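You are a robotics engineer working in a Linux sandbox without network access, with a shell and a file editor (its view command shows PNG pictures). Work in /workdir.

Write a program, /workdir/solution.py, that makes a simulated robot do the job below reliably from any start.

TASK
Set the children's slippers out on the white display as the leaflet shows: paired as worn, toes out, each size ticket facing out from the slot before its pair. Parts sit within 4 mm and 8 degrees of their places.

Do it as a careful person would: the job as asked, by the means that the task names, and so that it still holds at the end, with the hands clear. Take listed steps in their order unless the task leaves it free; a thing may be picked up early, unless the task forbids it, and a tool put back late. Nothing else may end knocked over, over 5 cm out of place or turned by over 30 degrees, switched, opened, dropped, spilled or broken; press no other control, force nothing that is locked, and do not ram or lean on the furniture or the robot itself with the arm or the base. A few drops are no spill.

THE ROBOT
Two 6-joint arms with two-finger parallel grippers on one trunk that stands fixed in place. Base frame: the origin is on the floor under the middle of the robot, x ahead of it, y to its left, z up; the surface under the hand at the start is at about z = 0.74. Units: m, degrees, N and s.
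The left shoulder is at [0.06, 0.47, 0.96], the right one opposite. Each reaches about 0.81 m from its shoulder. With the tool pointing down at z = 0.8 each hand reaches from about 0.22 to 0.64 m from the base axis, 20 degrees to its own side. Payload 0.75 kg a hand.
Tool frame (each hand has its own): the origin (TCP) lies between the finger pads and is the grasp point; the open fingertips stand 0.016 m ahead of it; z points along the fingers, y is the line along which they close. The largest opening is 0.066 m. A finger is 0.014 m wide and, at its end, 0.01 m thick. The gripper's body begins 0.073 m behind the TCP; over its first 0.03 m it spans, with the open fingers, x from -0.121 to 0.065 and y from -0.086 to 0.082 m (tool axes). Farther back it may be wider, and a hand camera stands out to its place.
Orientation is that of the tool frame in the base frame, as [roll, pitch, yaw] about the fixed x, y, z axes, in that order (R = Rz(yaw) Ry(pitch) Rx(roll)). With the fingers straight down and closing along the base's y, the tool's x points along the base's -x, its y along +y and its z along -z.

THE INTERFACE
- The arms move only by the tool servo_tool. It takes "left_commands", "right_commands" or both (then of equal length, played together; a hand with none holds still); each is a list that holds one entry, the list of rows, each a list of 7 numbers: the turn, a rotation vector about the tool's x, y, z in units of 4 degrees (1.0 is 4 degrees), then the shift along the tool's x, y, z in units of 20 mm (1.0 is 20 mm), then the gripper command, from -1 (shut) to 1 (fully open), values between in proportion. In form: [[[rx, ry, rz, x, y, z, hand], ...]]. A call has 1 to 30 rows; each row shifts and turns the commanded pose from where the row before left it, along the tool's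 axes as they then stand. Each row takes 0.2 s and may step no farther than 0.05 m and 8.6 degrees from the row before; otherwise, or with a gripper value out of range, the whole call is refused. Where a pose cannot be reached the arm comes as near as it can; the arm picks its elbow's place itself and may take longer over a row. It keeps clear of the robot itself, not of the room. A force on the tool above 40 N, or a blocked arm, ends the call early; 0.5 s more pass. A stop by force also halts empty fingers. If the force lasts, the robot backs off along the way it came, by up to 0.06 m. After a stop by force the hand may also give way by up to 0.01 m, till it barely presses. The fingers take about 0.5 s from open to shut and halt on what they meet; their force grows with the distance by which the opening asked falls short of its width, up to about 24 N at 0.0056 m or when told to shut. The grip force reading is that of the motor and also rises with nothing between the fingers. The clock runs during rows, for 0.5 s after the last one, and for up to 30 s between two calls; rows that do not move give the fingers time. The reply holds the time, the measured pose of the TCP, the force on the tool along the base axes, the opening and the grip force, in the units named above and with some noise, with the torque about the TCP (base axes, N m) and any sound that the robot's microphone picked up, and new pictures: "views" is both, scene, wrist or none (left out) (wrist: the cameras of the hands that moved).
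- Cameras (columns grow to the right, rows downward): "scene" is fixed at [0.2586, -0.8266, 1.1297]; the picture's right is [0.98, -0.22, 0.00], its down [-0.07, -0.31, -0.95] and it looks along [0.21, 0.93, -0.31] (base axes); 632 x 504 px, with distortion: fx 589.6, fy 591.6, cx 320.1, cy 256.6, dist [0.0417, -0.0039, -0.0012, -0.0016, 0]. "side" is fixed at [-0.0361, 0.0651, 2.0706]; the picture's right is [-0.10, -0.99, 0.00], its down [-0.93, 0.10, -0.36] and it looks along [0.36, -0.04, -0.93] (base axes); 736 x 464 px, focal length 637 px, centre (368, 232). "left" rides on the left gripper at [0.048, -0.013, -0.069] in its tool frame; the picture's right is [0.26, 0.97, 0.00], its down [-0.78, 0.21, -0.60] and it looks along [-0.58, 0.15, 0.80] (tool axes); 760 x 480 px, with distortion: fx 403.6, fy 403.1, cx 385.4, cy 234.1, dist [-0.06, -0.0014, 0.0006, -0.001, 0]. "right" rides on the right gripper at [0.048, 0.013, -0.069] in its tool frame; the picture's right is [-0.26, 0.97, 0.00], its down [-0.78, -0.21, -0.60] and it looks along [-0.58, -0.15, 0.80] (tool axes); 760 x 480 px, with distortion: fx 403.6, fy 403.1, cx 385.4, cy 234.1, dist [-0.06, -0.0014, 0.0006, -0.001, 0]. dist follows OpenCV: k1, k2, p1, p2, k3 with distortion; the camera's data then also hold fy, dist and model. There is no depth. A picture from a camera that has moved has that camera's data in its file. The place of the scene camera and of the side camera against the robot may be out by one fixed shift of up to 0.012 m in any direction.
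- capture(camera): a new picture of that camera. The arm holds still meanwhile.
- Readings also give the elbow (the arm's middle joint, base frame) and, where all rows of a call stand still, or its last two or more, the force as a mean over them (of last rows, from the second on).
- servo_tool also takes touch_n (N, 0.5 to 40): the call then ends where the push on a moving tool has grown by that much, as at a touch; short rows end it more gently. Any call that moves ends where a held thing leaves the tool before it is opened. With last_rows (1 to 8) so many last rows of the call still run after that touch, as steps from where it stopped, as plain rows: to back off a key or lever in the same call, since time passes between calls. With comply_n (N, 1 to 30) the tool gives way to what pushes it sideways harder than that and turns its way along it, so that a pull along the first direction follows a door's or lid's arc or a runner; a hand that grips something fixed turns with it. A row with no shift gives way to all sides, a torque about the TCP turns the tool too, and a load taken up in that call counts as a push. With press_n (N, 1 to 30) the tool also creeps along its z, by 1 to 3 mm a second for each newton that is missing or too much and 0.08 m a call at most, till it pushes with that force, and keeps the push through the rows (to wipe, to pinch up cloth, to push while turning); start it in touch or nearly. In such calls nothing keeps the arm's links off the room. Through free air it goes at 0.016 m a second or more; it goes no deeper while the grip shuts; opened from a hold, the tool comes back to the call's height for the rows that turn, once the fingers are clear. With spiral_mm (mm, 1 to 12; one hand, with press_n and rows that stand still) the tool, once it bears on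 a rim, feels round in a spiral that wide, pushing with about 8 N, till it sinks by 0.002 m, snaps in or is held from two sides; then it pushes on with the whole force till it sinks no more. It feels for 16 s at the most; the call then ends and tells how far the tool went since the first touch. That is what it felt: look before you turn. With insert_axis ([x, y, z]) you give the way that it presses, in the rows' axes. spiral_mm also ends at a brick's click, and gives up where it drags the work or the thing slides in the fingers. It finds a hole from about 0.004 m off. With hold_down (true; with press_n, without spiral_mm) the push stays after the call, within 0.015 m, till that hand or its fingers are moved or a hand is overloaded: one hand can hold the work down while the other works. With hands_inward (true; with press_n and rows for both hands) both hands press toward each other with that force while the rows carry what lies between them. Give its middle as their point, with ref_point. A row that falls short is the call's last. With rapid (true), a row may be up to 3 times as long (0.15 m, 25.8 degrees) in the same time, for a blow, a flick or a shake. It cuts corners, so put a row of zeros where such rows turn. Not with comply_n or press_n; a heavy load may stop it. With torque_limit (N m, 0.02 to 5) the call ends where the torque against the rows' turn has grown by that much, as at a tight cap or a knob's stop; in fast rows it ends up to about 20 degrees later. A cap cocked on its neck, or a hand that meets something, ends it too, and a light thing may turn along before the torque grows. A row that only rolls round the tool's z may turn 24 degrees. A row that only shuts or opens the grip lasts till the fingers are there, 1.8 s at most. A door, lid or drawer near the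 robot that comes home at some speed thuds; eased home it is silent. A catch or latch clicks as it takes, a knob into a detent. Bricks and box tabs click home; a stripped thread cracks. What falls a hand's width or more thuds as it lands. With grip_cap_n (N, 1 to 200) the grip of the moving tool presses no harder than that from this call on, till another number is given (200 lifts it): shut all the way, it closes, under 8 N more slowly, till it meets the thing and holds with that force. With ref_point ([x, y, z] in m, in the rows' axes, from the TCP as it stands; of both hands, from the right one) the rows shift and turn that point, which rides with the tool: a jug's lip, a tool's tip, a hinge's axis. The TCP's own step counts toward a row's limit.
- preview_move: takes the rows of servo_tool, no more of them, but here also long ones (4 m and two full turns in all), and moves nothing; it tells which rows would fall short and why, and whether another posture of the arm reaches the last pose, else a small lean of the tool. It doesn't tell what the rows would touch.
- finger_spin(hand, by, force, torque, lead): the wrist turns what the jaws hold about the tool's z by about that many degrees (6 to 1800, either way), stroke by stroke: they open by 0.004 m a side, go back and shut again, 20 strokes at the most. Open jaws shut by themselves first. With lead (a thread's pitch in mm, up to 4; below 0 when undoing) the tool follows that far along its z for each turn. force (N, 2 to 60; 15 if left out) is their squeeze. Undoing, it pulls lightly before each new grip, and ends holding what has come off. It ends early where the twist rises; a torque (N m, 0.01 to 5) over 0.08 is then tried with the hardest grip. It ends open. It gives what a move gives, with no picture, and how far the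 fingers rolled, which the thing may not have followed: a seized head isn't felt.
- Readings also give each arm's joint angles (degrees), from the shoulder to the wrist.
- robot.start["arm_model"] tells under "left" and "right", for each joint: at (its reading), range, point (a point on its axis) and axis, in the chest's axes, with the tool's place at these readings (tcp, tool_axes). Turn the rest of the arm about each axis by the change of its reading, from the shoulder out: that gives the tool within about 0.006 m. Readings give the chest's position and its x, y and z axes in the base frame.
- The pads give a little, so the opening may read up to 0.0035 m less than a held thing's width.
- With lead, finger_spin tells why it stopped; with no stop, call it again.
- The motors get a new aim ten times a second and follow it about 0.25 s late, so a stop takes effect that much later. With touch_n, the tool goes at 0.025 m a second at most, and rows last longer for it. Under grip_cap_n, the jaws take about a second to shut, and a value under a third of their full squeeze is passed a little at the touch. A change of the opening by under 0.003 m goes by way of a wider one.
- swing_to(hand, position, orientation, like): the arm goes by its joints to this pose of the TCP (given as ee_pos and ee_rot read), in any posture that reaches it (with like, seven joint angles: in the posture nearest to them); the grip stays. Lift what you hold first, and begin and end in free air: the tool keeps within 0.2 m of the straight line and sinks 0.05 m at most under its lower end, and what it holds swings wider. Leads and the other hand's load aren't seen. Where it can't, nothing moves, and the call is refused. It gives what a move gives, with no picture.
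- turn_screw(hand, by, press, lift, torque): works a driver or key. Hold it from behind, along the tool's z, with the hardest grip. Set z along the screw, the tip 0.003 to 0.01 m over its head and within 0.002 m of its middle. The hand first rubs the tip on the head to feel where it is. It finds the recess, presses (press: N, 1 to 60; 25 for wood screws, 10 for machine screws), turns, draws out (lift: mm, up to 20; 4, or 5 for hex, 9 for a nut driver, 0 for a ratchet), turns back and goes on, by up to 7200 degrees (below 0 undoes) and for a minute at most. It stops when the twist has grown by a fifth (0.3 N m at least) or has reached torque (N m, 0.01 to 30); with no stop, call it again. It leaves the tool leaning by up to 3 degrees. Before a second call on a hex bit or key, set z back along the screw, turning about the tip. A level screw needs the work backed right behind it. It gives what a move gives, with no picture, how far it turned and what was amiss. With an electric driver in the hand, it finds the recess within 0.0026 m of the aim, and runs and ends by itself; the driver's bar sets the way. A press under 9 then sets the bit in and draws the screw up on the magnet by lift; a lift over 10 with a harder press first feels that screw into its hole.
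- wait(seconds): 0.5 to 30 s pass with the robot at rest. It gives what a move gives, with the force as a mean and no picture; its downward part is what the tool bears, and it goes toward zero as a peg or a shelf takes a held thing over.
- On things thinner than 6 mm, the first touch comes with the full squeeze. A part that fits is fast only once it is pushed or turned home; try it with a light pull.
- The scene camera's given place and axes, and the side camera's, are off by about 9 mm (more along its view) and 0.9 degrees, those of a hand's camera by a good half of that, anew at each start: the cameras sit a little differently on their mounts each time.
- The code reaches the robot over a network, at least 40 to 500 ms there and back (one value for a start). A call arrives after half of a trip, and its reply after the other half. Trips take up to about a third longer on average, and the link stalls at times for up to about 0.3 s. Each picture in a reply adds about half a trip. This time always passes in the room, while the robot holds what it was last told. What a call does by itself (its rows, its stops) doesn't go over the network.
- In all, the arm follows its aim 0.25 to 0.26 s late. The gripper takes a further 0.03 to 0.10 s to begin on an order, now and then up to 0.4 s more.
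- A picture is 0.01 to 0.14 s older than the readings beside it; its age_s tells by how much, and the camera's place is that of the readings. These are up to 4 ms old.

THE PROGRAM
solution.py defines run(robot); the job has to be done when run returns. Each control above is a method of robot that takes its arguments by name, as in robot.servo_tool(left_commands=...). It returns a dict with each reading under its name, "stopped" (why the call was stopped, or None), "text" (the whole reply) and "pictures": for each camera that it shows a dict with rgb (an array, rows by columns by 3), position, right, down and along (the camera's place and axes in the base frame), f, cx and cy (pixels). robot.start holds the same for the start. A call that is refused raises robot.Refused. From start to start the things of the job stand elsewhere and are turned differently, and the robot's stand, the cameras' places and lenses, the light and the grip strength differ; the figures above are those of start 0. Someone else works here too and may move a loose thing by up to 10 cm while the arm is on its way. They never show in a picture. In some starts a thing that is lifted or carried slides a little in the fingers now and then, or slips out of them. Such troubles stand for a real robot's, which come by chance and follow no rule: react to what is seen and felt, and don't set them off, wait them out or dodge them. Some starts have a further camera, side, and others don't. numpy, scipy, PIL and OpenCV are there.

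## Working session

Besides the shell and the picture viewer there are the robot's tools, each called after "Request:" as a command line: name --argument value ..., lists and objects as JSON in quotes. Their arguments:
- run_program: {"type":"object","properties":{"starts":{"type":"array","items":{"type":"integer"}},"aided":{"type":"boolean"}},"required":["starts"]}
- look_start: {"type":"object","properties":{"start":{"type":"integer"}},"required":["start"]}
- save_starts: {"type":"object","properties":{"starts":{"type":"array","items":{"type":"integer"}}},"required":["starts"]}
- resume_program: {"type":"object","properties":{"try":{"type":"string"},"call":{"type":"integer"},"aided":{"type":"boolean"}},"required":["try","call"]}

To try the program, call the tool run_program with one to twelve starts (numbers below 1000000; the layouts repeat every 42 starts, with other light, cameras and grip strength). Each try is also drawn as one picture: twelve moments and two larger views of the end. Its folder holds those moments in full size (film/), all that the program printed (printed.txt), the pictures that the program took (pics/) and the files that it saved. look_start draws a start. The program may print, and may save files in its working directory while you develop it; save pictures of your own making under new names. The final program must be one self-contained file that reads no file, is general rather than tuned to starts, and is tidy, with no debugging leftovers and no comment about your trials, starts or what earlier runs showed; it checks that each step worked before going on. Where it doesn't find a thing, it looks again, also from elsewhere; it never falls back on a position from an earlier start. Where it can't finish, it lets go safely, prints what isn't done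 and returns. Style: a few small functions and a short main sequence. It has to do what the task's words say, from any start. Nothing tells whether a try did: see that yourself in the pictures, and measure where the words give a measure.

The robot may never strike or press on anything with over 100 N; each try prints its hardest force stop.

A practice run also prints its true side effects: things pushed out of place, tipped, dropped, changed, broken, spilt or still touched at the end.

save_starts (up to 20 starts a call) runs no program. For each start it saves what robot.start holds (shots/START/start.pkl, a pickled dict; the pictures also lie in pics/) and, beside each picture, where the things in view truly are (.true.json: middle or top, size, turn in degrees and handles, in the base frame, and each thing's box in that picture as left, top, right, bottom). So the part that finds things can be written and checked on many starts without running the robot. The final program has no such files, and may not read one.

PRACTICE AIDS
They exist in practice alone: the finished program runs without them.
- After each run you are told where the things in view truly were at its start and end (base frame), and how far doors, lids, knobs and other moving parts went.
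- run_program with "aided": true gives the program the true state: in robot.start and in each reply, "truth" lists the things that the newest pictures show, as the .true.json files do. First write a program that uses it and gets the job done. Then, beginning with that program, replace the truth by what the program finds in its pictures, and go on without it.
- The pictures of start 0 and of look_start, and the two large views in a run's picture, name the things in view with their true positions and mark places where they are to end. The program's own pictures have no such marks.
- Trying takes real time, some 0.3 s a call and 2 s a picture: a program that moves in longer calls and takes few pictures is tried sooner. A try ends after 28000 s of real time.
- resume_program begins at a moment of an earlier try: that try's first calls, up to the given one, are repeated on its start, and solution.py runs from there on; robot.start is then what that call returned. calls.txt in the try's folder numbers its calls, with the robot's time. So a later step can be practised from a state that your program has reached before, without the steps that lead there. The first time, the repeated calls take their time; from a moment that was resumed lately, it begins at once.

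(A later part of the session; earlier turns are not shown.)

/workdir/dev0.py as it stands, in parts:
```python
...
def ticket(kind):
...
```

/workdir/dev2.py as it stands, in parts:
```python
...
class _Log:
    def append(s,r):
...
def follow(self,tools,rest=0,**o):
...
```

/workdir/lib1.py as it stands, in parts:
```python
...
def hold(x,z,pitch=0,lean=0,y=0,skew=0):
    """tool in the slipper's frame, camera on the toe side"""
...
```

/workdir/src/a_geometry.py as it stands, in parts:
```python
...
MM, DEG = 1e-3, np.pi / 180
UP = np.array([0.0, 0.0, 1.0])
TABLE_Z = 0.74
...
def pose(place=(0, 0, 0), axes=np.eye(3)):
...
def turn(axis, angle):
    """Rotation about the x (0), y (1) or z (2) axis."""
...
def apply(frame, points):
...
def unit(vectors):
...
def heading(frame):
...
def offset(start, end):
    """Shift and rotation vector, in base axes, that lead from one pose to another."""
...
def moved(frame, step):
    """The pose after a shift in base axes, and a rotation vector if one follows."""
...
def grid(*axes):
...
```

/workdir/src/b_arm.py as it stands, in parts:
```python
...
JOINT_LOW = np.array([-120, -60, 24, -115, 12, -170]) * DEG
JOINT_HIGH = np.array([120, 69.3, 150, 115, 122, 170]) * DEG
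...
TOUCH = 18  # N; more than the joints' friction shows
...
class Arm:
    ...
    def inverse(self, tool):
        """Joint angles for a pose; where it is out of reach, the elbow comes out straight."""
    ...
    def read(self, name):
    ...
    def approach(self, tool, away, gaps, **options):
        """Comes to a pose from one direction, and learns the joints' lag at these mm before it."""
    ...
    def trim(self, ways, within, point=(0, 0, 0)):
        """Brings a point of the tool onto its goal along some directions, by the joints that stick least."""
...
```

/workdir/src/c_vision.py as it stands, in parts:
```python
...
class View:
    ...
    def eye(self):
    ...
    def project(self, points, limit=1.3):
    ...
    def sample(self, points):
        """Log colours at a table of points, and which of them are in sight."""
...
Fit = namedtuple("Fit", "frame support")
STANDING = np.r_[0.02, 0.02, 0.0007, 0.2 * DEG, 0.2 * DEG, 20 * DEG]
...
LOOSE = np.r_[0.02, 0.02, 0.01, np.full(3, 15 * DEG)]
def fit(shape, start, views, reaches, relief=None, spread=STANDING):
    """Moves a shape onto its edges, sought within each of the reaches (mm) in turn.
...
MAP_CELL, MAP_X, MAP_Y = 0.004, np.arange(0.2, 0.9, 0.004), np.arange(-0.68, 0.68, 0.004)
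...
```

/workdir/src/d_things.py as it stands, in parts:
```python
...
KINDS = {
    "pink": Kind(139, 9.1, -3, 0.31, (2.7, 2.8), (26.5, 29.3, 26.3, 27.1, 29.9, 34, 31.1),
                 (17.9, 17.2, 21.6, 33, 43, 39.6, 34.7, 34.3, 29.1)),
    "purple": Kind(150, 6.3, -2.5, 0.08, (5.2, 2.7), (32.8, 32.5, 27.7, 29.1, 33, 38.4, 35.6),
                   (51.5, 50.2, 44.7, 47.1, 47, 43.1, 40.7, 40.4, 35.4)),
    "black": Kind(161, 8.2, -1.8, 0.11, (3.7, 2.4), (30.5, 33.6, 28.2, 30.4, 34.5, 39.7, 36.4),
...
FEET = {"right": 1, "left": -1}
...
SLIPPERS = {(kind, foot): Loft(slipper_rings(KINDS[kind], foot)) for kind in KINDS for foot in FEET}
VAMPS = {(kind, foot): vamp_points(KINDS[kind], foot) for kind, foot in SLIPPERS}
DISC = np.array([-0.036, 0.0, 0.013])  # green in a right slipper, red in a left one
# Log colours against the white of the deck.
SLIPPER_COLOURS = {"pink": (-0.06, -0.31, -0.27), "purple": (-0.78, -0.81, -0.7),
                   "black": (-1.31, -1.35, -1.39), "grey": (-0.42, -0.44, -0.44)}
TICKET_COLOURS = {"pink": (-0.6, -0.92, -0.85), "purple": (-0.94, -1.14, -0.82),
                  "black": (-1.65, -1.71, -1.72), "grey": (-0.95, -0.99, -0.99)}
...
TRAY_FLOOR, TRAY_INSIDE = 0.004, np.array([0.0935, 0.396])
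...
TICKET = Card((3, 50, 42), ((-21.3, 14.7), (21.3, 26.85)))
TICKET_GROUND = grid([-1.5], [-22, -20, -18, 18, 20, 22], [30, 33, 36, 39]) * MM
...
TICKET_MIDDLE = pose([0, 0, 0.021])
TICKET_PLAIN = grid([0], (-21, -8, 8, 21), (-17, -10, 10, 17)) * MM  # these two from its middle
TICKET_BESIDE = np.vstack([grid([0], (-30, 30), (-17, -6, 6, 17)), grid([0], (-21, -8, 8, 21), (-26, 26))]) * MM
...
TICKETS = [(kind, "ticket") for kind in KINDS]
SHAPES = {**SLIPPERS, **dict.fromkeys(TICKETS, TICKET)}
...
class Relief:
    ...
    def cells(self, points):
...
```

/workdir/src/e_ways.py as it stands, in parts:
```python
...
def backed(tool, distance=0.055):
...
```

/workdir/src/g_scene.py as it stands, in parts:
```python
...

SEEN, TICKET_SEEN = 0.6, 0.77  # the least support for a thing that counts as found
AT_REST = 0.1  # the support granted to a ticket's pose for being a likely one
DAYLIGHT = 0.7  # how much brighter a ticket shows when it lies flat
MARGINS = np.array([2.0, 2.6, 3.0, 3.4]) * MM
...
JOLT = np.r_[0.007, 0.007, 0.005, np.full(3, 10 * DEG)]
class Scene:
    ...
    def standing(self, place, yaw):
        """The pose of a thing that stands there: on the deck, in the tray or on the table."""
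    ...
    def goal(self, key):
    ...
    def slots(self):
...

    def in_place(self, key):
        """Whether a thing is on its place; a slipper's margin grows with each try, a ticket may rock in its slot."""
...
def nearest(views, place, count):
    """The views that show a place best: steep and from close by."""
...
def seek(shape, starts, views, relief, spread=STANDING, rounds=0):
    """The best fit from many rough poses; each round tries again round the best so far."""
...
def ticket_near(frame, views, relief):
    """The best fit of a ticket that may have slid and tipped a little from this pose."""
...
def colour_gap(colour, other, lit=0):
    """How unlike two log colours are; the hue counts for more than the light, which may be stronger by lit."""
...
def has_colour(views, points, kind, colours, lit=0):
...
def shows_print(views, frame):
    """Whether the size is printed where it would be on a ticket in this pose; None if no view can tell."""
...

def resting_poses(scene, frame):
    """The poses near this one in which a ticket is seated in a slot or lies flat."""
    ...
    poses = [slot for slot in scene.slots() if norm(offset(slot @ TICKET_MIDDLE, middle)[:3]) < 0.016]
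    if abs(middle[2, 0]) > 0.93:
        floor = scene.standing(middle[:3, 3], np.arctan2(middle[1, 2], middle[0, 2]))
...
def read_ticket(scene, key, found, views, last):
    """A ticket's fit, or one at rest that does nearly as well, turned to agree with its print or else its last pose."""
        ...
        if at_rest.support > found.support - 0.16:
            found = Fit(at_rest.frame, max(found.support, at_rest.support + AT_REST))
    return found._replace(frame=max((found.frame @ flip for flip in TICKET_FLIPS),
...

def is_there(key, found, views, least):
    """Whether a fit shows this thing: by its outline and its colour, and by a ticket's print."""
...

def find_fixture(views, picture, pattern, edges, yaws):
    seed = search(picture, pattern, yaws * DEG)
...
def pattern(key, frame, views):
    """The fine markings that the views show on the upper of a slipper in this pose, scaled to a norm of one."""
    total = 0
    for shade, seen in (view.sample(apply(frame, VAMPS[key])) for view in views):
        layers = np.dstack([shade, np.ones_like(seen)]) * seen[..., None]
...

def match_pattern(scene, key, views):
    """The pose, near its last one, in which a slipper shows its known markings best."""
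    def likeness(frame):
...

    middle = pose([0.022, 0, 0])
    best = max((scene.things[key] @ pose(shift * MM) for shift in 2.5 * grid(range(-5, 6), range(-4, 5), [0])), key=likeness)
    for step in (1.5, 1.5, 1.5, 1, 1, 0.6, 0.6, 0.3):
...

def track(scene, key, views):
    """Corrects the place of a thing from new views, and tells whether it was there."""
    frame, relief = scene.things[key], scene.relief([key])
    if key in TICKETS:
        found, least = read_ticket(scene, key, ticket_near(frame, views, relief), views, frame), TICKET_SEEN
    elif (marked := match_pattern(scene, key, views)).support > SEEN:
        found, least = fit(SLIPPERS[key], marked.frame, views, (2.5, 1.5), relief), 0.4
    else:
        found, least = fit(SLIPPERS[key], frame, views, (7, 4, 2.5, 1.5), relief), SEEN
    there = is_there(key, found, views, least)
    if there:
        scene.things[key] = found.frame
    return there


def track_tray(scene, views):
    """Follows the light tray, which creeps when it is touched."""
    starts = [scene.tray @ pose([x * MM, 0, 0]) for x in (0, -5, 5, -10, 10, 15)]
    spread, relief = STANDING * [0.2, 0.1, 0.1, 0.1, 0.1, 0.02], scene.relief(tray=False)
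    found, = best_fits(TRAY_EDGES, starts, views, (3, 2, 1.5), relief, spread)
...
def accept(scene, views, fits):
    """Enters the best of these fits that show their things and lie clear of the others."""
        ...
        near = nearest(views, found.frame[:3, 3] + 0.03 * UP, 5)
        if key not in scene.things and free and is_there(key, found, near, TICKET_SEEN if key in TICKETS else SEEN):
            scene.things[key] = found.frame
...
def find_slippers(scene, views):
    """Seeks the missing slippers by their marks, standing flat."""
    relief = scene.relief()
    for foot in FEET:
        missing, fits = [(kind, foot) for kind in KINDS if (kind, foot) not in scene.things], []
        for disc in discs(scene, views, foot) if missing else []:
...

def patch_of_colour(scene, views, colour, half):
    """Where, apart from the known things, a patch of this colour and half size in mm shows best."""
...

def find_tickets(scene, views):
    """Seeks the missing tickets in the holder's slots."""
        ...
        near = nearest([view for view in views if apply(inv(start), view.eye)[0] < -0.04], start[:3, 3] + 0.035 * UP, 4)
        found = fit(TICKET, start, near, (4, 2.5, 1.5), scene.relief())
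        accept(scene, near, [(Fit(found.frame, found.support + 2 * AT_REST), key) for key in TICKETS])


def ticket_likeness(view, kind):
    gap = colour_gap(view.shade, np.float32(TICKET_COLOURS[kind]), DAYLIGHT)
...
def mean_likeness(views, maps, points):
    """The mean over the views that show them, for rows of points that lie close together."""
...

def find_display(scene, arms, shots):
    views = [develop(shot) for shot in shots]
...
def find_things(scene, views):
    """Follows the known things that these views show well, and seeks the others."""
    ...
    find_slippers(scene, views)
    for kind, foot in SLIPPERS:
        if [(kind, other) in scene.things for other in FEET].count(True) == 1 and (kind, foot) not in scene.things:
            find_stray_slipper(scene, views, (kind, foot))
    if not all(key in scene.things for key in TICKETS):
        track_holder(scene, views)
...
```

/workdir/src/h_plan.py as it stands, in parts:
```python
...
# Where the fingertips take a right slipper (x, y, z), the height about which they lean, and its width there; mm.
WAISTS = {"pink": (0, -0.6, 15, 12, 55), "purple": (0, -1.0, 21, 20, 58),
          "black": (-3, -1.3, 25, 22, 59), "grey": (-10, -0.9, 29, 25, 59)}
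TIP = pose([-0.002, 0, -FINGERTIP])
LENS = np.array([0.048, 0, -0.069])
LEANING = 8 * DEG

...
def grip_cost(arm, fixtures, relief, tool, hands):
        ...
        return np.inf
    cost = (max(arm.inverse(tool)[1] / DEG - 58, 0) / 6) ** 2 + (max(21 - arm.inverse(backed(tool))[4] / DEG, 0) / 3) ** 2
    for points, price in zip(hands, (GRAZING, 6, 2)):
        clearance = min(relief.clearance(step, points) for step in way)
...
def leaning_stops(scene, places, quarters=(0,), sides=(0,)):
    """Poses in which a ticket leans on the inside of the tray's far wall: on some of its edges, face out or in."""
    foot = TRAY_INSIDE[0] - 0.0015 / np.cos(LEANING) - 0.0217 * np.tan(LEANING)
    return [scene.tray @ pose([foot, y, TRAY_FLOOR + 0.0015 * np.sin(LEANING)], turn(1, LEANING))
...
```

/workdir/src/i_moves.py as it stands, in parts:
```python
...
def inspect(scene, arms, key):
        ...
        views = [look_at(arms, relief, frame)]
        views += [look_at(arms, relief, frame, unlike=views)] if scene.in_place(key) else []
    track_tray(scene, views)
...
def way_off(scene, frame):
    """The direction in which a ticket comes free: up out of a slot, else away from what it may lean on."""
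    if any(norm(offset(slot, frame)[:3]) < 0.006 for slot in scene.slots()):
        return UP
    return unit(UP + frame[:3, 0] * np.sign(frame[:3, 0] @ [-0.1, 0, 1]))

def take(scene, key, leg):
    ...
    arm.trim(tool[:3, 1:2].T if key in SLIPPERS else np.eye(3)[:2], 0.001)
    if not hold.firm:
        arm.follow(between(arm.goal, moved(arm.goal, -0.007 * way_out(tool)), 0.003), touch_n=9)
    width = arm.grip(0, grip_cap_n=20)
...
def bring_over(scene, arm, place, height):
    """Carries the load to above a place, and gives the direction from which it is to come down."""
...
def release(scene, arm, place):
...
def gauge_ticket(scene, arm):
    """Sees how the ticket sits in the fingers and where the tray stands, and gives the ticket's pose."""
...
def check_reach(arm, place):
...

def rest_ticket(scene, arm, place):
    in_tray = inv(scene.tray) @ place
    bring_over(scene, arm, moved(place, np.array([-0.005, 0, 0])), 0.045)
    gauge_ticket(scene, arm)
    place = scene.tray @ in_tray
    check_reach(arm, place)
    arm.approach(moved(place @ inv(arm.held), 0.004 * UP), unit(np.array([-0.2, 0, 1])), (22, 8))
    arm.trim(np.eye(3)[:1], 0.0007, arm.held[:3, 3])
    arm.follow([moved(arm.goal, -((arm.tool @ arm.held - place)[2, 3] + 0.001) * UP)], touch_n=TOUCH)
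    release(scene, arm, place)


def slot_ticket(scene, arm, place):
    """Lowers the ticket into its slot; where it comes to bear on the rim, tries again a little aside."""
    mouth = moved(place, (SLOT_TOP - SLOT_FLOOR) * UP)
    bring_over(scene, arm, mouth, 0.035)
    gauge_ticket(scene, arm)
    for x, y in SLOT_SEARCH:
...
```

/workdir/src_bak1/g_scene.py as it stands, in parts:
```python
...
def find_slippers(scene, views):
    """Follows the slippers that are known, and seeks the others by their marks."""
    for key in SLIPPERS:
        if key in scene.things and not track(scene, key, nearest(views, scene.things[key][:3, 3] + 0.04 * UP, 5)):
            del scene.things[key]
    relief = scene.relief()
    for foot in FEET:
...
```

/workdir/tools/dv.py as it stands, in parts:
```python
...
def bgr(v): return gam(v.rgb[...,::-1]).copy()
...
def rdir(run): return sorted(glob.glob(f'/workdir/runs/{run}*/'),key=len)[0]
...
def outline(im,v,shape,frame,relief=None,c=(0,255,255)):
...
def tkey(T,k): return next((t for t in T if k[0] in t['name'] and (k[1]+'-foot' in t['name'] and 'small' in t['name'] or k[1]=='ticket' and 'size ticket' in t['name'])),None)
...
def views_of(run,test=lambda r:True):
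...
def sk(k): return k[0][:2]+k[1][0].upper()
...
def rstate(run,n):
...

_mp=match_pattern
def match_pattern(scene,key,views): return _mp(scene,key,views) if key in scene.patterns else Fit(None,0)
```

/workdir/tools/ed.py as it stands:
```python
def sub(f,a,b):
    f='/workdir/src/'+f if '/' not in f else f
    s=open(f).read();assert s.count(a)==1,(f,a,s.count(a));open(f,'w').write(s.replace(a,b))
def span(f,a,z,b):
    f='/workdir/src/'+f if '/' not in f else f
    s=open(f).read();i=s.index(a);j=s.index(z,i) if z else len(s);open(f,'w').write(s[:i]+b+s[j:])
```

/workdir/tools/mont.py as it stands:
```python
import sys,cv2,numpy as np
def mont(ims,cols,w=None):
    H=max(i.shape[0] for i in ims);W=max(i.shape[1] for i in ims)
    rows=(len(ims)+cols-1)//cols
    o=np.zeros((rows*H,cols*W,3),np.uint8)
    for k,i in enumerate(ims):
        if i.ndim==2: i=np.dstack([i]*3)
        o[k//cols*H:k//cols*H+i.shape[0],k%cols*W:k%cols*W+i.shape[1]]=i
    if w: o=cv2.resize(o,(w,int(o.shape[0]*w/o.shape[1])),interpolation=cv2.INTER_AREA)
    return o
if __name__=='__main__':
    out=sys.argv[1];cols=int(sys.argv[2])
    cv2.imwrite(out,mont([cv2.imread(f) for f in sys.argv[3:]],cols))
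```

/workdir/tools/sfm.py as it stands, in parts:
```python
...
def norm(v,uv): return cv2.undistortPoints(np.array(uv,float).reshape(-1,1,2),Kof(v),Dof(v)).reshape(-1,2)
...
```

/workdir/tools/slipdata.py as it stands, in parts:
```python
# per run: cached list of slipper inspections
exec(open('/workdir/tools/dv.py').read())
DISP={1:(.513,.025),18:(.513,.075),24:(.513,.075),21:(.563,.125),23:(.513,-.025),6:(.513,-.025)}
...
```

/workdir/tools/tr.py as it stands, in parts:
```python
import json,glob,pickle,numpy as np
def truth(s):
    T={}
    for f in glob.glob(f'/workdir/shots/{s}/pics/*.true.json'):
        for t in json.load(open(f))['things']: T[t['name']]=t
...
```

```bash
cd /workdir; python3 - <<'E'
import sys;sys.path.insert(0,'tools')
from ed import *
# plan / moves
sub('h_plan.py','"pink": (0, -0.6, 15, 12, 55), "purple": (0, -1.0, 21, 20, 58),','"pink": (0, -0.6, 15, 11, 55), "purple": (0, -1.0, 21, 15.5, 58),')
sub('h_plan.py','"black": (-3, -1.3, 25, 22, 59)','"black": (-3, -1.3, 25, 17, 59)')
sub('h_plan.py','LEANING = 8 * DEG','LEANING, WALL_GAP = 7 * DEG, 0.001')
sub('h_plan.py','foot = TRAY_INSIDE[0] - 0.0015','foot = TRAY_INSIDE[0] - WALL_GAP - 0.0015')
sub('h_plan.py','''    cost = (max(arm.inverse(tool)[1] / DEG - 58, 0) / 6) ** 2 + (max(21 - arm.inverse(backed(tool))[4] / DEG, 0) / 3) ** 2
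''','''    q = np.array([arm.inverse(tool), arm.inverse(backed(tool))])
    spare = np.minimum(q - JOINT_LOW, JOINT_HIGH - q).min(0) / DEG
    cost = (max(q[0, 1] / DEG - 58, 0) / 6) ** 2 + np.sum((np.maximum(9 - spare[3:], 0) / 3) ** 2)
''')
sub('i_moves.py','''    if not hold.firm:
''','''    if key in TICKETS and lies_flat(scene.things[key]):
''')
sub('i_moves.py','''    if any(norm(offset(slot, frame)[:3]) < 0.006 for slot in scene.slots()):
        return UP
''','''    if scene.in_slot(frame):
        return UP
''')
span('i_moves.py','def rest_ticket','def slot_ticket','''def rest_ticket(scene, arm, place):
    """Stands or lays the ticket in the tray; comes again if it has turned in the fingers on the way down."""
    in_tray = inv(scene.tray) @ place
    bring_over(scene, arm, moved(place, np.array([-0.005, 0, 0])), 0.045)
    gauge_ticket(scene, arm)
    for _ in range(3):
        place = scene.tray @ in_tray
        check_reach(arm, place)
        arm.approach(moved(place @ inv(arm.held), 0.004 * UP), unit(np.array([-0.2, 0, 1])), (22, 8))
        arm.trim(np.eye(3)[:1], 0.0007, arm.held[:3, 3])
        arm.follow([moved(arm.goal, -((arm.tool @ arm.held - place)[2, 3] + 0.001) * UP)], touch_n=TOUCH)
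        if lies_flat(place) or abs(offset(place, gauge_ticket(scene, arm))[4]) < 5 * DEG:
            break
    release(scene, arm, place)


''')
# scene
sub('g_scene.py','''AT_REST = 0.1  # the support granted to a ticket's pose for being a likely one
''','')
sub('g_scene.py','''SEEN, TICKET_SEEN = 0.6, 0.77  # the least support for a thing that counts as found''','''SEEN, STRAY_SEEN = 0.6, 0.77  # the least support for a thing that counts as found, and for a ticket outside a slot''')
sub('g_scene.py','''    def in_place(self, key):''','''    def in_slot(self, frame):
        return any(norm(offset(slot @ TICKET_MIDDLE, frame @ TICKET_MIDDLE)[:3]) < 0.005 for slot in self.slots())

    def in_place(self, key):''')
sub('g_scene.py','''def resting_poses(scene, frame):''','''def lies_flat(frame):
    return abs(frame[2, 0]) > 0.93


def resting_poses(scene, frame):''')
sub('g_scene.py','if abs(middle[2, 0]) > 0.93:','if lies_flat(frame):')
sub('g_scene.py','max(found.support, at_rest.support + AT_REST)','max(found.support, at_rest.support)')
span('g_scene.py','def is_there','def find_fixture','''def is_there(scene, key, found, views):
    """Whether a fit shows this thing: by its outline and its colour, and by a ticket's print."""
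    if key in SLIPPERS:
        upper = apply(found.frame, SLIPPERS[key].points[22:34, 3:11].reshape(-1, 3))
        return found.support > SEEN and has_colour(views, upper, key[0], SLIPPER_COLOURS)
    return (found.support > (SEEN if scene.in_slot(found.frame) else STRAY_SEEN) and shows_print(views, found.frame) is not False
            and has_colour(views, apply(found.frame, TICKET_GROUND), key[0], TICKET_COLOURS, DAYLIGHT * abs(found.frame[2, 0])))


''')
span('g_scene.py','def track(scene','def track_tray','''def track(scene, key, views):
    """Corrects the place of a thing from new views, and tells whether it was there."""
    frame, relief = scene.things[key], scene.relief([key])
    if key in TICKETS:
        found = read_ticket(scene, key, ticket_near(frame, views, relief), views, frame)
    elif frame[2, 2] < np.cos(3 * DEG):
        found = seek(SLIPPERS[key], [frame], views, relief, LOOSE, 1)
    elif (marked := match_pattern(scene, key, frame, views)).support > SEEN:
        found = fit(SLIPPERS[key], marked.frame, views, (2.5, 1.5), relief)
        found = found._replace(support=found.support + 0.2)
    else:
        found = fit(SLIPPERS[key], frame, views, (7, 4, 2.5, 1.5), relief)
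    there = is_there(scene, key, found, views)
    if there:
        scene.things[key] = found.frame
    return there


''')
sub('g_scene.py','''def match_pattern(scene, key, views):
    """The pose, near its last one, in which''','''def match_pattern(scene, key, near, views):
    """The pose, near this one, in which''')
sub('g_scene.py','best = max((scene.things[key] @ pose(shift','best = max((near @ pose(shift')
sub('g_scene.py','is_there(key, found, near, TICKET_SEEN if key in TICKETS else SEEN)','is_there(scene, key, found, near)')
sub('g_scene.py','''        found = fit(TICKET, start, near, (4, 2.5, 1.5), scene.relief())
        accept(scene, near, [(Fit(found.frame, found.support + 2 * AT_REST), key) for key in TICKETS])''','''        found = fit(TICKET, start, near, (4, 2.5, 1.5), scene.relief())
        accept(scene, near, [(found, key) for key in TICKETS])''')
sub('/workdir/tools/dv.py','def match_pattern(scene,key,views): return _mp(scene,key,views)','def match_pattern(scene,key,near,views): return _mp(scene,key,near,views)')
E
cat > /tmp/new.py <<'E'
def colour_map(view, colour, lit):
    gap = colour_gap(view.shade, np.float32(colour), lit)
    return cv2.GaussianBlur(np.exp(-(gap / 0.25) ** 2), (0, 0), 1.5) * view.free

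def slipper_guesses(scene, views, key, count=5000):
    chance, relief = np.random.default_rng(0), scene.relief()
    maps = [colour_map(view, np.subtract(SLIPPER_COLOURS[key[0]], 0.4), 0.6) for view in views]
    spots = grid(MAP_X, MAP_Y, [0])
    spots[:, 2] = relief.tight[relief.cells(spots)]
    odds = mean_likeness(views, maps, spots.reshape(len(MAP_X), -1, 3) + 0.035 * UP)
    odds = cv2.blur(odds, (9, 9)).ravel() ** 2 * np.where(spots[:, 2] > TABLE_Z + 0.045, 0.2, 1) * (spots[:, 0] < scene.display[0, 3] + 0.19) + 1e-9
    middles = chance.choice(spots, count, p=odds / odds.sum())
    turns = Rotation.from_euler("ZYX", np.c_[chance.uniform(-np.pi, np.pi, count), chance.normal(0, .25, count), chance.normal(0, 1, count) * chance.choice((.2, 1.2), count)])
    pick = np.random.default_rng(1).permutation(45 * 28)[:240]
    skin, normals = SLIPPERS[key].points.reshape(-1, 3)[pick] - 0.025 * UP, SLIPPERS[key].normals.reshape(-1, 3)[pick]
    layers = [np.dstack([cv2.blur(v.shade,(5,5)), m]) for v, m in zip(views, maps)]
    for jolt in (1.5, 1.2, 1, 0.8, 0.6, 0.4, 0):
        R = turns.as_matrix().transpose(0, 2, 1).astype(np.float32)
        points, ways = skin.astype(np.float32) @ R, normals.astype(np.float32) @ R
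        flat = (points + middles[:, None]).reshape(-1, 3)
        middles[:, 2] += (relief.tight[relief.cells(flat)] - flat[:, 2]).reshape(len(R), -1).max(1) - 0.002
        total = weight = 0
        for view, layer in zip(views, layers):
            grazing = np.argsort(np.abs(np.einsum('npi,ni->np', ways, unit(view.eye - middles))), axis=1)[:, :40, None]
            p, n = np.take_along_axis(points, grazing, 1) + middles[:, None], np.take_along_axis(ways, grazing, 1)
            pixels = [view.project(p + side * (0.002 + 0.004 * jolt) * n) for side in (-1, 1)]
            inner, outer = (cv2.remap(layer, px, None, cv2.INTER_LINEAR) for px in pixels)
            seen = np.prod([cv2.remap(view.free, px, None, cv2.INTER_NEAREST) for px in pixels], 0)
            total = total + (seen * inner[..., 3] * np.minimum(norm(inner[..., :3] - outer[..., :3], axis=2) / 0.35, 1)).sum(1)
            weight = weight + seen.sum(1)
        scores = total / (weight + 20)
        order = np.argsort(-scores)
        best = order[np.sort(np.unique(np.round(middles[order, :2] / 0.02), axis=0, return_index=True)[1])[:12]]
        if jolt:
            parents, steps = np.repeat(best, 120), chance.normal(size=(1440, 6)) * jolt * JOLT * .7 * (np.arange(1440) % 120 > 0)[:, None]
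            middles, turns = middles[parents] + steps[:, :3], Rotation.from_rotvec(steps[:, 3:]) * turns[parents]
    return [(scores[i],pose(middles[i], turns[i].as_matrix()) @ pose(-0.025 * UP)) for i in best[:5]]
def sdesc(f): return '%s %s'%(((f@pose(.025*UP))[:3,3]*1e3).round(0),Rotation.from_matrix(f[:3,:3]).as_euler('ZYX',degrees=True).round(0))
E
cat > /tmp/u7.py <<'E'
exec(open('/workdir/tools/dv.py').read());exec(open('/tmp/new.py').read())
run='029_start29';key=('grey','right')
V=list(views_of(run,lambda r:367<r['n']<485 and r['tag']=='look_for'));sc,A=rstate(run,368)
print('true',sdesc(pose([.4855,-.028,.7805],Rotation.from_euler('ZYX',[179,26,-5],degrees=True).as_matrix())))
for vs in (V[:4],V[:8],V[20:24],V[24:28]):
    t0=time.time();G=slipper_guesses(sc,vs,key);print(len(vs),'%.1fs'%(time.time()-t0))
    for s,g in G[:3]: print('   %.2f'%s,sdesc(g))
E
python3 /tmp/u7.py
```

```text
true [475. -30. 803.] [179.  26.  -5.]
4 3.4s
   0.52 [472. -31. 807.] [-178.   29.  -16.]
   0.50 [480. -28. 807.] [-175.   22.  -16.]
   0.47 [483. -52. 851.] [ 23.  12. -13.]
8 4.3s
   0.52 [480. -30. 808.] [177.  22.   5.]
   0.51 [482. -30. 811.] [171.  22.  17.]
   0.49 [492. -33. 815.] [174.  20.   5.]
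4 2.6s
   0.57 [491. -30. 813.] [-179.   19.   -6.]
   0.56 [493. -30. 817.] [-179.   17.   -4.]
   0.52 [489. -31. 812.] [-179.   20.   -1.]
4 2.7s
   0.60 [474. -30. 804.] [-177.   25.  -12.]
   0.59 [473. -30. 807.] [-176.   29.  -16.]
   0.58 [470. -29. 811.] [-177.   32.   -4.]
```

```bash
cd /workdir; python3 - <<'E'
import sys;sys.path.insert(0,'tools')
from ed import *
span('g_scene.py','def patch_of_colour','def find_tickets','')
span('g_scene.py','def ticket_likeness','def find_display','''def colour_maps(views, darkest, lit):
    """For each pixel, how well it agrees with a colour in light that is stronger by up to lit."""
    gaps = [colour_gap(view.shade, np.float32(darkest), lit) for view in views]
    return [cv2.GaussianBlur(np.exp(-(gap / 0.25) ** 2), (0, 0), 1.5) * view.free for view, gap in zip(views, gaps)]


def mean_likeness(views, maps, points):
    """The mean over the views that show them, for rows of points that lie close together."""
    total = count = 0
    for view, likeness in zip(views, maps):
        pixels = view.project(points)
        total = total + cv2.remap(likeness, pixels, None, cv2.INTER_LINEAR)
        count = count + cv2.remap(view.free, pixels, None, cv2.INTER_NEAREST)
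    return total / (count + 0.5)


def likely_spots(scene, views, maps, height, count, chance):
    """Random points on top of all that is known, most of them where the colour shows at this height above."""
    relief, spots = scene.relief(), grid(MAP_X, MAP_Y, [0])
    spots[:, 2] = relief.tight[relief.cells(spots)]
    odds = mean_likeness(views, maps, spots.reshape(len(MAP_X), -1, 3) + height * UP)
    odds = cv2.blur(odds, (int(height / MAP_CELL),) * 2).ravel() ** 2
    odds = odds * np.where(spots[:, 2] > TABLE_Z + 0.04, 0.1, 1) * (spots[:, 0] < scene.display[0, 3] + 0.25) + 1e-9
    return chance.choice(spots, count, p=odds / odds.sum()) + chance.normal(size=(count, 3)) * [0.008, 0.008, 0]


def breed(rate, middles, turns, brood, chance):
    """The five poses that rate best after some generations of ever smaller random changes to the best ones."""
    for jolt in (1, 0.8, 0.65, 0.5, 0.35, 0.25, 0):
        order = np.argsort(-rate(middles, turns.as_matrix().transpose(0, 2, 1), jolt))
        best = order[np.sort(np.unique(np.round(middles[order, :2] / 0.015), axis=0, return_index=True)[1])[:12]]
        parents = np.repeat(best, brood)
        steps = chance.normal(size=(len(parents), 6)) * jolt * JOLT * (np.arange(len(parents)) % brood > 0)[:, None]
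        middles, turns = middles[parents] + steps[:, :3], Rotation.from_rotvec(steps[:, 3:]) * turns[parents]
    return [pose(middles[i * brood], turns[i * brood].as_matrix()) for i in range(5)]


def ticket_guesses(scene, views, kind, count=12000):
    """Rough poses whose outline has the ticket's colour inside and not outside."""
    chance, maps = np.random.default_rng(0), colour_maps(views, TICKET_COLOURS[kind], DAYLIGHT)

    def rate(middles, axes, _):
        inside, beside = (mean_likeness(views, maps, middles[:, None] + points @ axes) for points in (TICKET_PLAIN, TICKET_BESIDE))
        return inside.sum(1) - beside.sum(1)

    spots, angles = likely_spots(scene, views, maps, 0.005, count, chance), chance.uniform(-np.pi, np.pi, (count, 3)) * [1, 0.5, 0]
    angles[::2, 1], angles[::3, 2] = np.pi / 2, np.pi / 2
    spots[:, 2] += 0.002 + chance.uniform(0, 0.025, count) * np.cos(angles[:, 1])
    return [middle @ inv(TICKET_MIDDLE) for middle in breed(rate, spots, Rotation.from_euler("ZYX", angles), 300, chance)]


def slipper_guesses(scene, views, key, count=6000):
    """Rough poses, resting on what is known, whose outline has the slipper's colour inside and another outside."""
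    chance, relief = np.random.default_rng(len(views)), scene.relief()
    maps = colour_maps(views, np.subtract(SLIPPER_COLOURS[key[0]], 0.4), 0.6)
    layers = [np.dstack([cv2.blur(view.shade, (5, 5)), likeness, view.free]) for view, likeness in zip(views, maps)]
    skin = chance.choice(np.dstack([SLIPPERS[key].points - SLIPPER_MIDDLE[:3, 3], SLIPPERS[key].normals]).reshape(-1, 6), 240)

    def rate(middles, axes, jolt):
        points, normals = skin[:, :3] @ axes, skin[:, 3:] @ axes
        placed = (points + middles[:, None]).reshape(-1, 3)
        middles[:, 2] += (relief.tight[relief.cells(placed)] - placed[:, 2]).reshape(len(axes), -1).max(1) - 0.002
        total = seen = 0
        for view, layer in zip(views, layers):
            edge = np.argsort(np.abs(normals @ unit(view.eye - middles)[..., None]), axis=1)[:, :40]
            at, out = np.take_along_axis(points, edge, 1) + middles[:, None], np.take_along_axis(normals, edge, 1)
            inner, outer = (cv2.remap(layer, view.project(at + side * (0.002 + 0.006 * jolt) * out), None, cv2.INTER_NEAREST)
                            for side in (-1, 1))
            contrast = np.minimum(norm(inner[..., :3] - outer[..., :3], axis=2) / 0.35, 1)
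            total, seen = total + (inner[..., 3] * outer[..., 4] * contrast).sum(1), seen + (inner * outer)[..., 4].sum(1)
        return total / (seen + 20)

    angles = chance.normal(size=(count, 3)) * np.c_[np.full(count, 9), np.full(count, 0.25), chance.choice((0.2, 1.2), count)]
    middles = breed(rate, likely_spots(scene, views, maps, 0.035, count, chance), Rotation.from_euler("ZYX", angles), 120, chance)
    return [middle @ inv(SLIPPER_MIDDLE) for middle in middles]


def find_stray_slipper(scene, views, key):
    """Seeks a slipper by its colour, however it lies; a level pose and its known markings count in a fit's favour."""
    relief, fits = scene.relief(), []
    for guess in slipper_guesses(scene, views, key):
        near = nearest(views, (guess @ SLIPPER_MIDDLE)[:3, 3], 5)
        turned = guess @ SLIPPER_MIDDLE @ pose(axes=turn(2, np.pi)) @ inv(SLIPPER_MIDDLE)
        for start in (guess, turned):
            level = scene.standing(start[:3, 3], heading(start))
            for found, bonus in ((seek(SLIPPERS[key], [start], near, relief, LOOSE, 2), 0),
                                 (seek(SLIPPERS[key], [level], near, relief, STANDING, 1), 0.04)):
                marks = match_pattern(scene, key, found.frame, near).support if found.support > SEEN else 0
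                fits.append((found.support + bonus + 0.3 * marks, found))
    accept(scene, views, [(max(fits, key=lambda entry: entry[0])[1], key)])


def find_stray_ticket(scene, views, key):
    """Seeks a ticket by its colour, however it lies, and askew in its slot."""
    fits = []
    for guess in ticket_guesses(scene, views, key[0]) + [scene.goal(key), scene.lost.get(key, scene.holder)]:
        near = nearest(views, (guess @ TICKET_MIDDLE)[:3, 3], 5)
        starts = [guess @ TICKET_MIDDLE @ pose(axes=turn(2, half) @ turn(0, quarter)) @ inv(TICKET_MIDDLE)
                  for half, quarter in grid((0, np.pi), (0, np.pi / 2))]
        fits.append((read_ticket(scene, key, seek(TICKET, starts, near, scene.relief(), LOOSE, 2), near, guess), key))
    accept(scene, views, fits)


''')
sub('d_things.py','''DISC = np.array''','''SLIPPER_MIDDLE = pose([0, 0, 0.025])
DISC = np.array''')
sub('g_scene.py','''    middle = pose([0.022, 0, 0])
''','''    if key not in scene.patterns:
        return Fit(near, 0)
    middle = pose([0.022, 0, 0])
''')
sub('g_scene.py','''    """Seeks the missing slippers by their marks, standing flat."""''','''    """Seeks the slippers that have not been found before by their marks, standing flat."""''')
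sub('g_scene.py','''for kind in KINDS if (kind, foot) not in scene.things], []''','''for kind in KINDS if (kind, foot) not in scene.patterns], []''')
sub('g_scene.py','''    for kind, foot in SLIPPERS:
        if [(kind, other) in scene.things for other in FEET].count(True) == 1 and (kind, foot) not in scene.things:
            find_stray_slipper(scene, views, (kind, foot))
''','''    for key in SLIPPERS:
        if key not in scene.things and any((key[0], foot) in scene.patterns for foot in FEET):
            find_stray_slipper(scene, views, key)
''')
s=open('tools/dv.py').read();s=s[:s.index('_mp=match_pattern')]+'''def sdesc(f): return '%s %s'%(((f@pose(.025*UP))[:3,3]*1e3).round(0),Rotation.from_matrix(f[:3,:3]).as_euler('ZYX',degrees=True).round(0))
''';open('tools/dv.py','w').write(s)
E
cat > /tmp/u7.py <<'E'
exec(open('/workdir/tools/dv.py').read())
import re
for d in sorted(sum((glob.glob(f'/workdir/runs/{r}*/') for r in sys.argv[1:]),[])):
    run=d.split('/')[-2];L=[l.split() for l in open(d+'notes.txt')]
    E=[(int(w[0]),w[3]) for w in L if w[2]=='look_for' and w[3][2]!='T'][:3]
    for n,k in E:
        key=next(x for x in SLIPPERS if sk(x)==k);V=list(views_of(run,lambda r:n<r['n']<n+20 and r['tag']=='look_for'))[:4]
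        sc,A=rstate(run,n)
        if not hasattr(sc,'patterns') or not sc.patterns:
            S=list(views_of(run,lambda r:r['tag']=='survey'));s0=rstate(run,0)[0];sc.patterns={x:pattern(x,f,nearest(S,f[:3,3]+.03*UP,5)) for x,f in s0.things.items() if x in SLIPPERS}
        t=next((tkey(v.r['truth'],key) for v in V if v.r['truth'] and tkey(v.r['truth'],key)),None)
        t0=time.time();find_things(sc,V);f=sc.things.get(key)
        print(run,n,k,t and (t['centre'],t['yaw']-90,t['tilt']),'->',f is not None and sdesc(f),'%.0fs'%(time.time()-t0),[sk(x) for x in SHAPES if x not in sc.things])
E
(python3 /tmp/u7.py 029 > /tmp/o1.txt 2>&1 &  python3 /tmp/u7.py 025 028 > /tmp/o2.txt 2>&1; wait); cat /tmp/o1.txt /tmp/o2.txt | cut -c1-200
```

```text
029_start29 272 blL ([0.389, 0.282, 0.77], 6.0, 0) -> [391. 282. 769.] [4. 2. 6.] 18s []
029_start29 368 grR ([0.471, -0.031, 0.804], -179.0, 24) -> [475. -31. 803.] [179.  29. -12.] 8s []
029_start29 438 grR ([0.471, -0.031, 0.804], -179.0, 24) -> [475. -30. 800.] [-180.   26.  -10.] 17s []
029_start5 254 blR ([0.39, -0.115, 0.769], -186.0, 0) -> [ 394. -111.  766.] [174.   0.  12.] 11s []
Traceback (most recent call last):
  File "/tmp/u7.py", line 10, in <module>
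    S=list(views_of(run,lambda r:r['tag']=='survey'));s0=rstate(run,0)[0];sc.patterns={x:pattern(x,f,nearest(S,f[:3,3]+.03*UP,5)) for x,f in s0.things.items() if x in SLIPPERS}
                                                                                         ~~~~~~~^^^^^^^^^^^^^^^^^^^^^^^^^^^^^^^^^
  File "/workdir/src/g_scene.py", line 212, in pattern
    return unit(total.ravel())
                ^^^^^^^^^^^
AttributeError: 'int' object has no attribute 'ravel'
```

```bash
cd /workdir; python3 - <<'E'
import sys;sys.path.insert(0,'tools')
from ed import *
span('g_scene.py','def match_pattern','def track_tray','''def likeness(scene, key, frame, views):
    return scene.patterns[key] @ pattern(key, frame, views) if key in scene.patterns else 0


def level_slipper(scene, key, near, views, relief):
    """The best fit of a slipper that stands flat near this pose: by its known markings, and then by its outline."""
    def rating(frame):
        return likeness(scene, key, frame, views)

    near, middle = scene.standing(near[:3, 3], heading(near)), pose([0.022, 0, 0])
    best = max((near @ pose(shift * MM) for shift in 2.5 * grid(range(-5, 6), range(-4, 5), [0])), key=rating)
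    for step in (1.5, 1.5, 1.5, 1, 1, 0.6, 0.6, 0.3):
        best = max((best @ middle @ pose([x * MM, y * MM, 0], turn(2, 2 * yaw * DEG)) @ inv(middle)
                    for x, y, yaw in step * grid(*[(-1, 0, 1)] * 3)), key=rating)
    start, reaches = (best, (2.5, 1.5)) if rating(best) > SEEN else (near, (7, 4, 2.5, 1.5))
    found = fit(SLIPPERS[key], start, views, reaches, relief)
    return Fit(found.frame, found.support + MARKED * max(rating(found.frame), 0))


def tilted_slipper(scene, key, near, views, relief):
    """The best fit of a slipper however it lies near this pose; its markings tell how it is rolled."""
    found = seek(SLIPPERS[key], [near], views, relief, LOOSE, 2)
    rolled = [found.frame @ SLIPPER_MIDDLE @ pose(axes=turn(0, roll * DEG)) @ inv(SLIPPER_MIDDLE) for roll in range(-18, 19, 3)]
    marks = [likeness(scene, key, frame, views) for frame in rolled]
    if max(marks) > 0.45:
        return Fit(rolled[np.argmax(marks)], found.support + MARKED * max(marks) - UNLIKELY)
    return Fit(found.frame, found.support - UNLIKELY)


def track(scene, key, views):
    """Corrects the place of a thing from new views, and tells whether it was there."""
    frame, relief = scene.things[key], scene.relief([key])
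    if key in TICKETS:
        found = read_ticket(scene, key, ticket_near(frame, views, relief), views, frame)
    else:
        ways = [level_slipper] + [tilted_slipper] * is_tilted(frame)
        found = max((way(scene, key, frame, views, relief) for way in ways), key=lambda one: one.support)
    there = is_there(scene, key, found, views)
    if there:
        scene.things[key] = found.frame
    return there


''')
span('g_scene.py','def find_stray_slipper','def find_stray_ticket','''def find_stray_slipper(scene, views, key):
    """Seeks a slipper by its colour, however it lies."""
    relief, fits = scene.relief(), []
    for guess in slipper_guesses(scene, views, key)[:4]:
        near = nearest(views, (guess @ SLIPPER_MIDDLE)[:3, 3], 5)
        starts = guess, guess @ pose(axes=turn(2, np.pi))
        fits += [(way(scene, key, start, near, relief), key) for way in (level_slipper, tilted_slipper) for start in starts if near]
    accept(scene, views, fits)


''')
sub('g_scene.py','''def lies_flat(frame):
    return abs(frame[2, 0]) > 0.93
''','''def lies_flat(ticket):
    return abs(ticket[2, 0]) > 0.93


def is_tilted(slipper):
    return bool(slipper[2, 2] < np.cos(3 * DEG))
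''')
sub('g_scene.py','''DAYLIGHT = 0.7''','''MARKED, UNLIKELY = 0.3, 0.06  # the support that a slipper's known markings add, and that a tilt takes away
DAYLIGHT = 0.7''')
sub('g_scene.py','''    total = 0
    for shade, seen in (view.sample(apply(frame, VAMPS''','''    total = np.zeros(VAMPS[key].shape)
    for shade, seen in (view.sample(apply(frame, VAMPS''')
sub('i_moves.py','''if scene.in_place(key) else []''','''if scene.in_place(key) or is_tilted(frame) else []''')
sub('/tmp/u7.py',"        t0=time.time();find_things(sc,V)","""        _a=accept
        def accept(scene,views,fits):
            if fits and fits[0][1]==key: print('     ',[(round(f.support,2),int(np.degrees(np.arccos(min(1,f.frame[2,2]))))) for f,_ in sorted(fits,key=lambda e:-e[0].support)[:9]])
            _a(scene,views,fits)
        t0=time.time();find_things(sc,V);accept=_a""")
E
(python3 /tmp/u7.py 029 > /tmp/o1.txt 2>&1 &  python3 /tmp/u7.py 028 > /tmp/o2.txt 2>&1; wait); cat /tmp/o1.txt /tmp/o2.txt | sed 's/np.float64//g' | cut -c1-200
```

```text
      [((1.05), 0), ((1.01), 3), ((0.99), 4), ((0.89), 1), ((0.6), 41), ((0.58), 42), ((0.53), 39), ((0.47), 55), ((0.45), 42)]
029_start29 272 blL ([0.389, 0.282, 0.77], 6.0, 0) -> [389. 283. 771.] [ 5.  0. -0.] 19s []
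      [((0.69), 31), ((0.54), 47), ((0.46), 82), ((0.44), 0), ((0.44), 90), ((0.4), 0), ((0.39), 101), ((0.36), 105), ((0.36), 127)]
029_start29 368 grR ([0.471, -0.031, 0.804], -179.0, 24) -> [475. -31. 803.] [179.  29. -12.] 10s []
      [((0.86), 26), ((0.85), 26), ((0.61), 0), ((0.59), 0), ((0.57), 69), ((0.55), 60), ((0.55), 50), ((0.53), 76), ((0.43), 0)]
029_start29 438 grR ([0.471, -0.031, 0.804], -179.0, 24) -> [475. -30. 800.] [-180.   26.   -7.] 15s []
      [((1.1), 0), ((0.98), 2), ((0.53), 43), ((0.44), 78), ((0.44), 0), ((0.44), 65), ((0.43), 38), ((0.39), 10), ((0.39), 28)]
029_start5 254 blR ([0.39, -0.115, 0.769], -186.0, 0) -> [ 394. -112.  768.] [176.  -0.   0.] 13s []
      [((0.54), 53), ((0.52), 59), ((0.52), 52), ((0.45), 78), ((0.4), 43), ((0.36), 43), ((0.33), 19), ((0.3), 48), ((0.29), 0)]
028_start18 286 blL ([0.392, -0.027, 0.77], -177.0, 0) -> False 16s ['blL']
      [((0.95), 8), ((0.62), 70), ((0.46), 19), ((0.46), 0), ((0.44), 13), ((0.44), 20), ((0.43), 8), ((0.43), 24), ((0.43), 22)]
028_start23 301 blL ([0.408, -0.03, 0.782], -178.0, 9) -> [407. -30. 778.] [-180.    8.   -2.] 14s []
      [((1.08), 0), ((1.08), 0), ((1.08), 0), ((1.08), 0), ((1.03), 5), ((1.03), 5), ((1.02), 5), ((1.02), 5), ((0.66), 0)]
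028_start23 343 blL ([0.594, -0.141, 0.796], -180.0, 0) -> [ 592. -141.  795.] [179.   0.   0.] 16s []
      [((1.12), 0), ((1.12), 0), ((1.11), 0), ((1.06), 3), ((1.05), 3), ((1.04), 3), ((0.7), 16), ((0.7), 0), ((0.7), 0)]
028_start24 194 piR ([0.382, 0.274, 0.765], -187.0, 0) -> [386. 273. 768.] [176.  -0.   0.] 15s []
      [((0.46), 52), ((0.44), 0), ((0.43), 31), ((0.42), 0), ((0.42), 27), ((0.41), 14), ((0.4), 21), ((0.4), 8), ((0.4), 21)]
028_start24 274 blL ([0.44, 0.256, 0.792], 76.0, 18) -> False 16s ['blL']
```

```bash
cd /workdir; cat > /tmp/u8.py <<'E'
exec(open('/workdir/tools/dv.py').read())
ims=[]
for run,n,key in (('028_start18',286,('black','left')),('028_start24',274,('black','left'))):
    V=list(views_of(run,lambda r:n<r['n']<n+20 and r['tag']=='look_for'))[:4];sc,A=rstate(run,n);print(sc.lost[key][:3,3],[l for l in open(rdir(run)+'notes.txt') if n-25<int(l.split()[0])<n+30 and ('carry' in l or 'found' in l)])
    G=slipper_guesses(sc,V,key);print([sdesc(g) for g in G])
    ims+=[bgr(v) for v in V]
out(ims,4,1520,'s28d')
E
python3 /tmp/u8.py
```

```text
[0.39 0.06 0.74] ['278 529 carry blL right 34/-12 [0.391 0.064 0.74 ] -> [ 0.61  -0.039  0.764]\n', '299 569   found [ 0.397 -0.024  0.74 ] tilt 0\n', '304 585 carry blL right 34/-12 [ 0.398 -0.025  0.74 ] -> [ 0.61  -0.039  0.764]\n']
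['[398. -36. 789.] [-173.  -20.   36.]', '[397. -36. 783.] [-173.  -14.   36.]', '[395. -38. 781.] [-173.  -12.   37.]', '[398. -38. 782.] [-171.  -13.   36.]', '[411.   2. 782.] [-39.  14.  16.]']
[0.43 0.24 0.83] ['267 464 carry blL left 0/0 [0.399 0.36  0.743] -> [0.387 0.064 0.744]\n', '287 495   found [0.44  0.246 0.744] tilt 0\n', '290 507 carry blL left 0/0 [0.44  0.248 0.744] -> [0.387 0.064 0.744]\n']
['[424. 225. 815.] [53. 14. 26.]', '[443. 252. 793.] [73. 20. 16.]', '[429. 234. 810.] [60. 16. 30.]', '[441. 251. 792.] [76. 19. 10.]', '[406. 230. 820.] [36.  5. 20.]']
```

View /workdir/v/s28d.png

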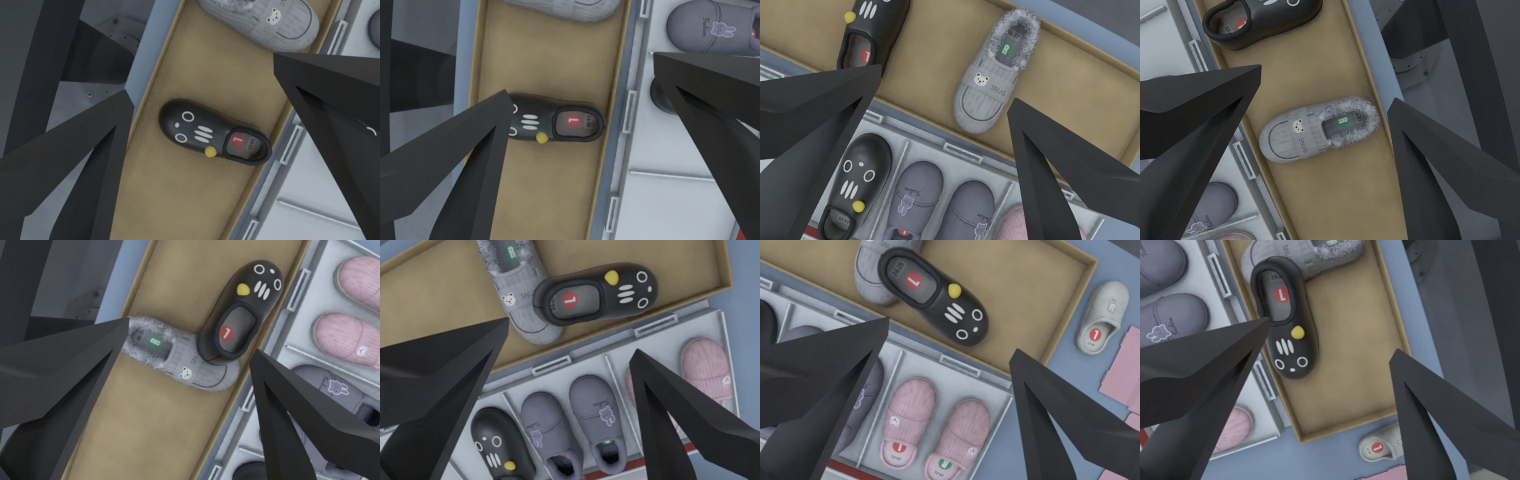

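```bash
cd /workdir; cat > /tmp/u8.py <<'E'
exec(open('/workdir/tools/dv.py').read())
for run,n,key in (('028_start18',286,('black','left')),('028_start24',274,('black','left'))):
    V=list(views_of(run,lambda r:n<r['n']<n+20 and r['tag']=='look_for'))[:4];sc,A=rstate(run,n)
    S=list(views_of(run,lambda r:r['tag']=='survey'));s0=rstate(run,0)[0];sc.patterns={x:pattern(x,f,nearest(S,f[:3,3]+.03*UP,5)) for x,f in s0.things.items() if x in SLIPPERS}
    for k,f in list(sc.things.items()):
        near=nearest(V,f[:3,3]+.03*UP,5)
        if k in SLIPPERS and len(near)>=3: print(sk(k),sdesc(f),track(sc,k,near),sdesc(sc.things[k]))
    G=slipper_guesses(sc,V,key);R=sc.relief()
    for g in G[:4]:
        near=nearest(V,(g@SLIPPER_MIDDLE)[:3,3],5);a=level_slipper(sc,key,g,near,R);b=tilted_slipper(sc,key,g,near,R)
        print(sdesc(g),len(near),'L %.2f'%a.support,sdesc(a.frame),'T %.2f'%b.support,sdesc(b.frame))
E
python3 /tmp/u8.py
```

```text
grR [393. 149. 765.] [-2.  0. -0.] True [392. 148. 765.] [-2.  0. -0.]
[398. -36. 789.] [-173.  -20.   36.] 3 L 0.29 [394. -53. 765.] [-174.   -0.   -0.] T 0.33 [380. -52. 804.] [-155.   -3.   20.]
[397. -36. 783.] [-173.  -14.   36.] 3 L 0.28 [395. -53. 765.] [-173.   -0.   -0.] T 0.36 [399. -22. 784.] [174. -21.  39.]
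[395. -38. 781.] [-173.  -12.   37.] 3 L 0.29 [394. -53. 765.] [-173.   -0.   -0.] T 0.30 [390. -47. 797.] [-158.   -5.   48.]
[398. -38. 782.] [-171.  -13.   36.] 3 L 0.29 [398. -53. 765.] [-173.   -0.   -0.] T 0.52 [398. -17. 770.] [174.   8.  59.]
grR [391. 166. 769.] [-3.  0. -0.] True [391. 166. 769.] [-3.  0. -0.]
[409. 249. 774.] [29.  4. 15.] 4 L 0.34 [406. 253. 769.] [30.  0. -0.] T 0.40 [415. 252. 767.] [36. -7. -5.]
[410. 246. 780.] [30.  4. 15.] 4 L 0.34 [407. 251. 768.] [32.  0. -0.] T 0.41 [420. 251. 774.] [ 46. -11.   8.]
[397. 205. 830.] [34.  1. 39.] 3 L 0.30 [389. 218. 769.] [33.  0. -0.] T 0.43 [427. 228. 818.] [54. 12. 29.]
[401. 203. 830.] [36.  1. 38.] 3 L 0.40 [392. 215. 769.] [33.  0. -0.] T 0.40 [419. 221. 832.] [37. 18. 11.]
```

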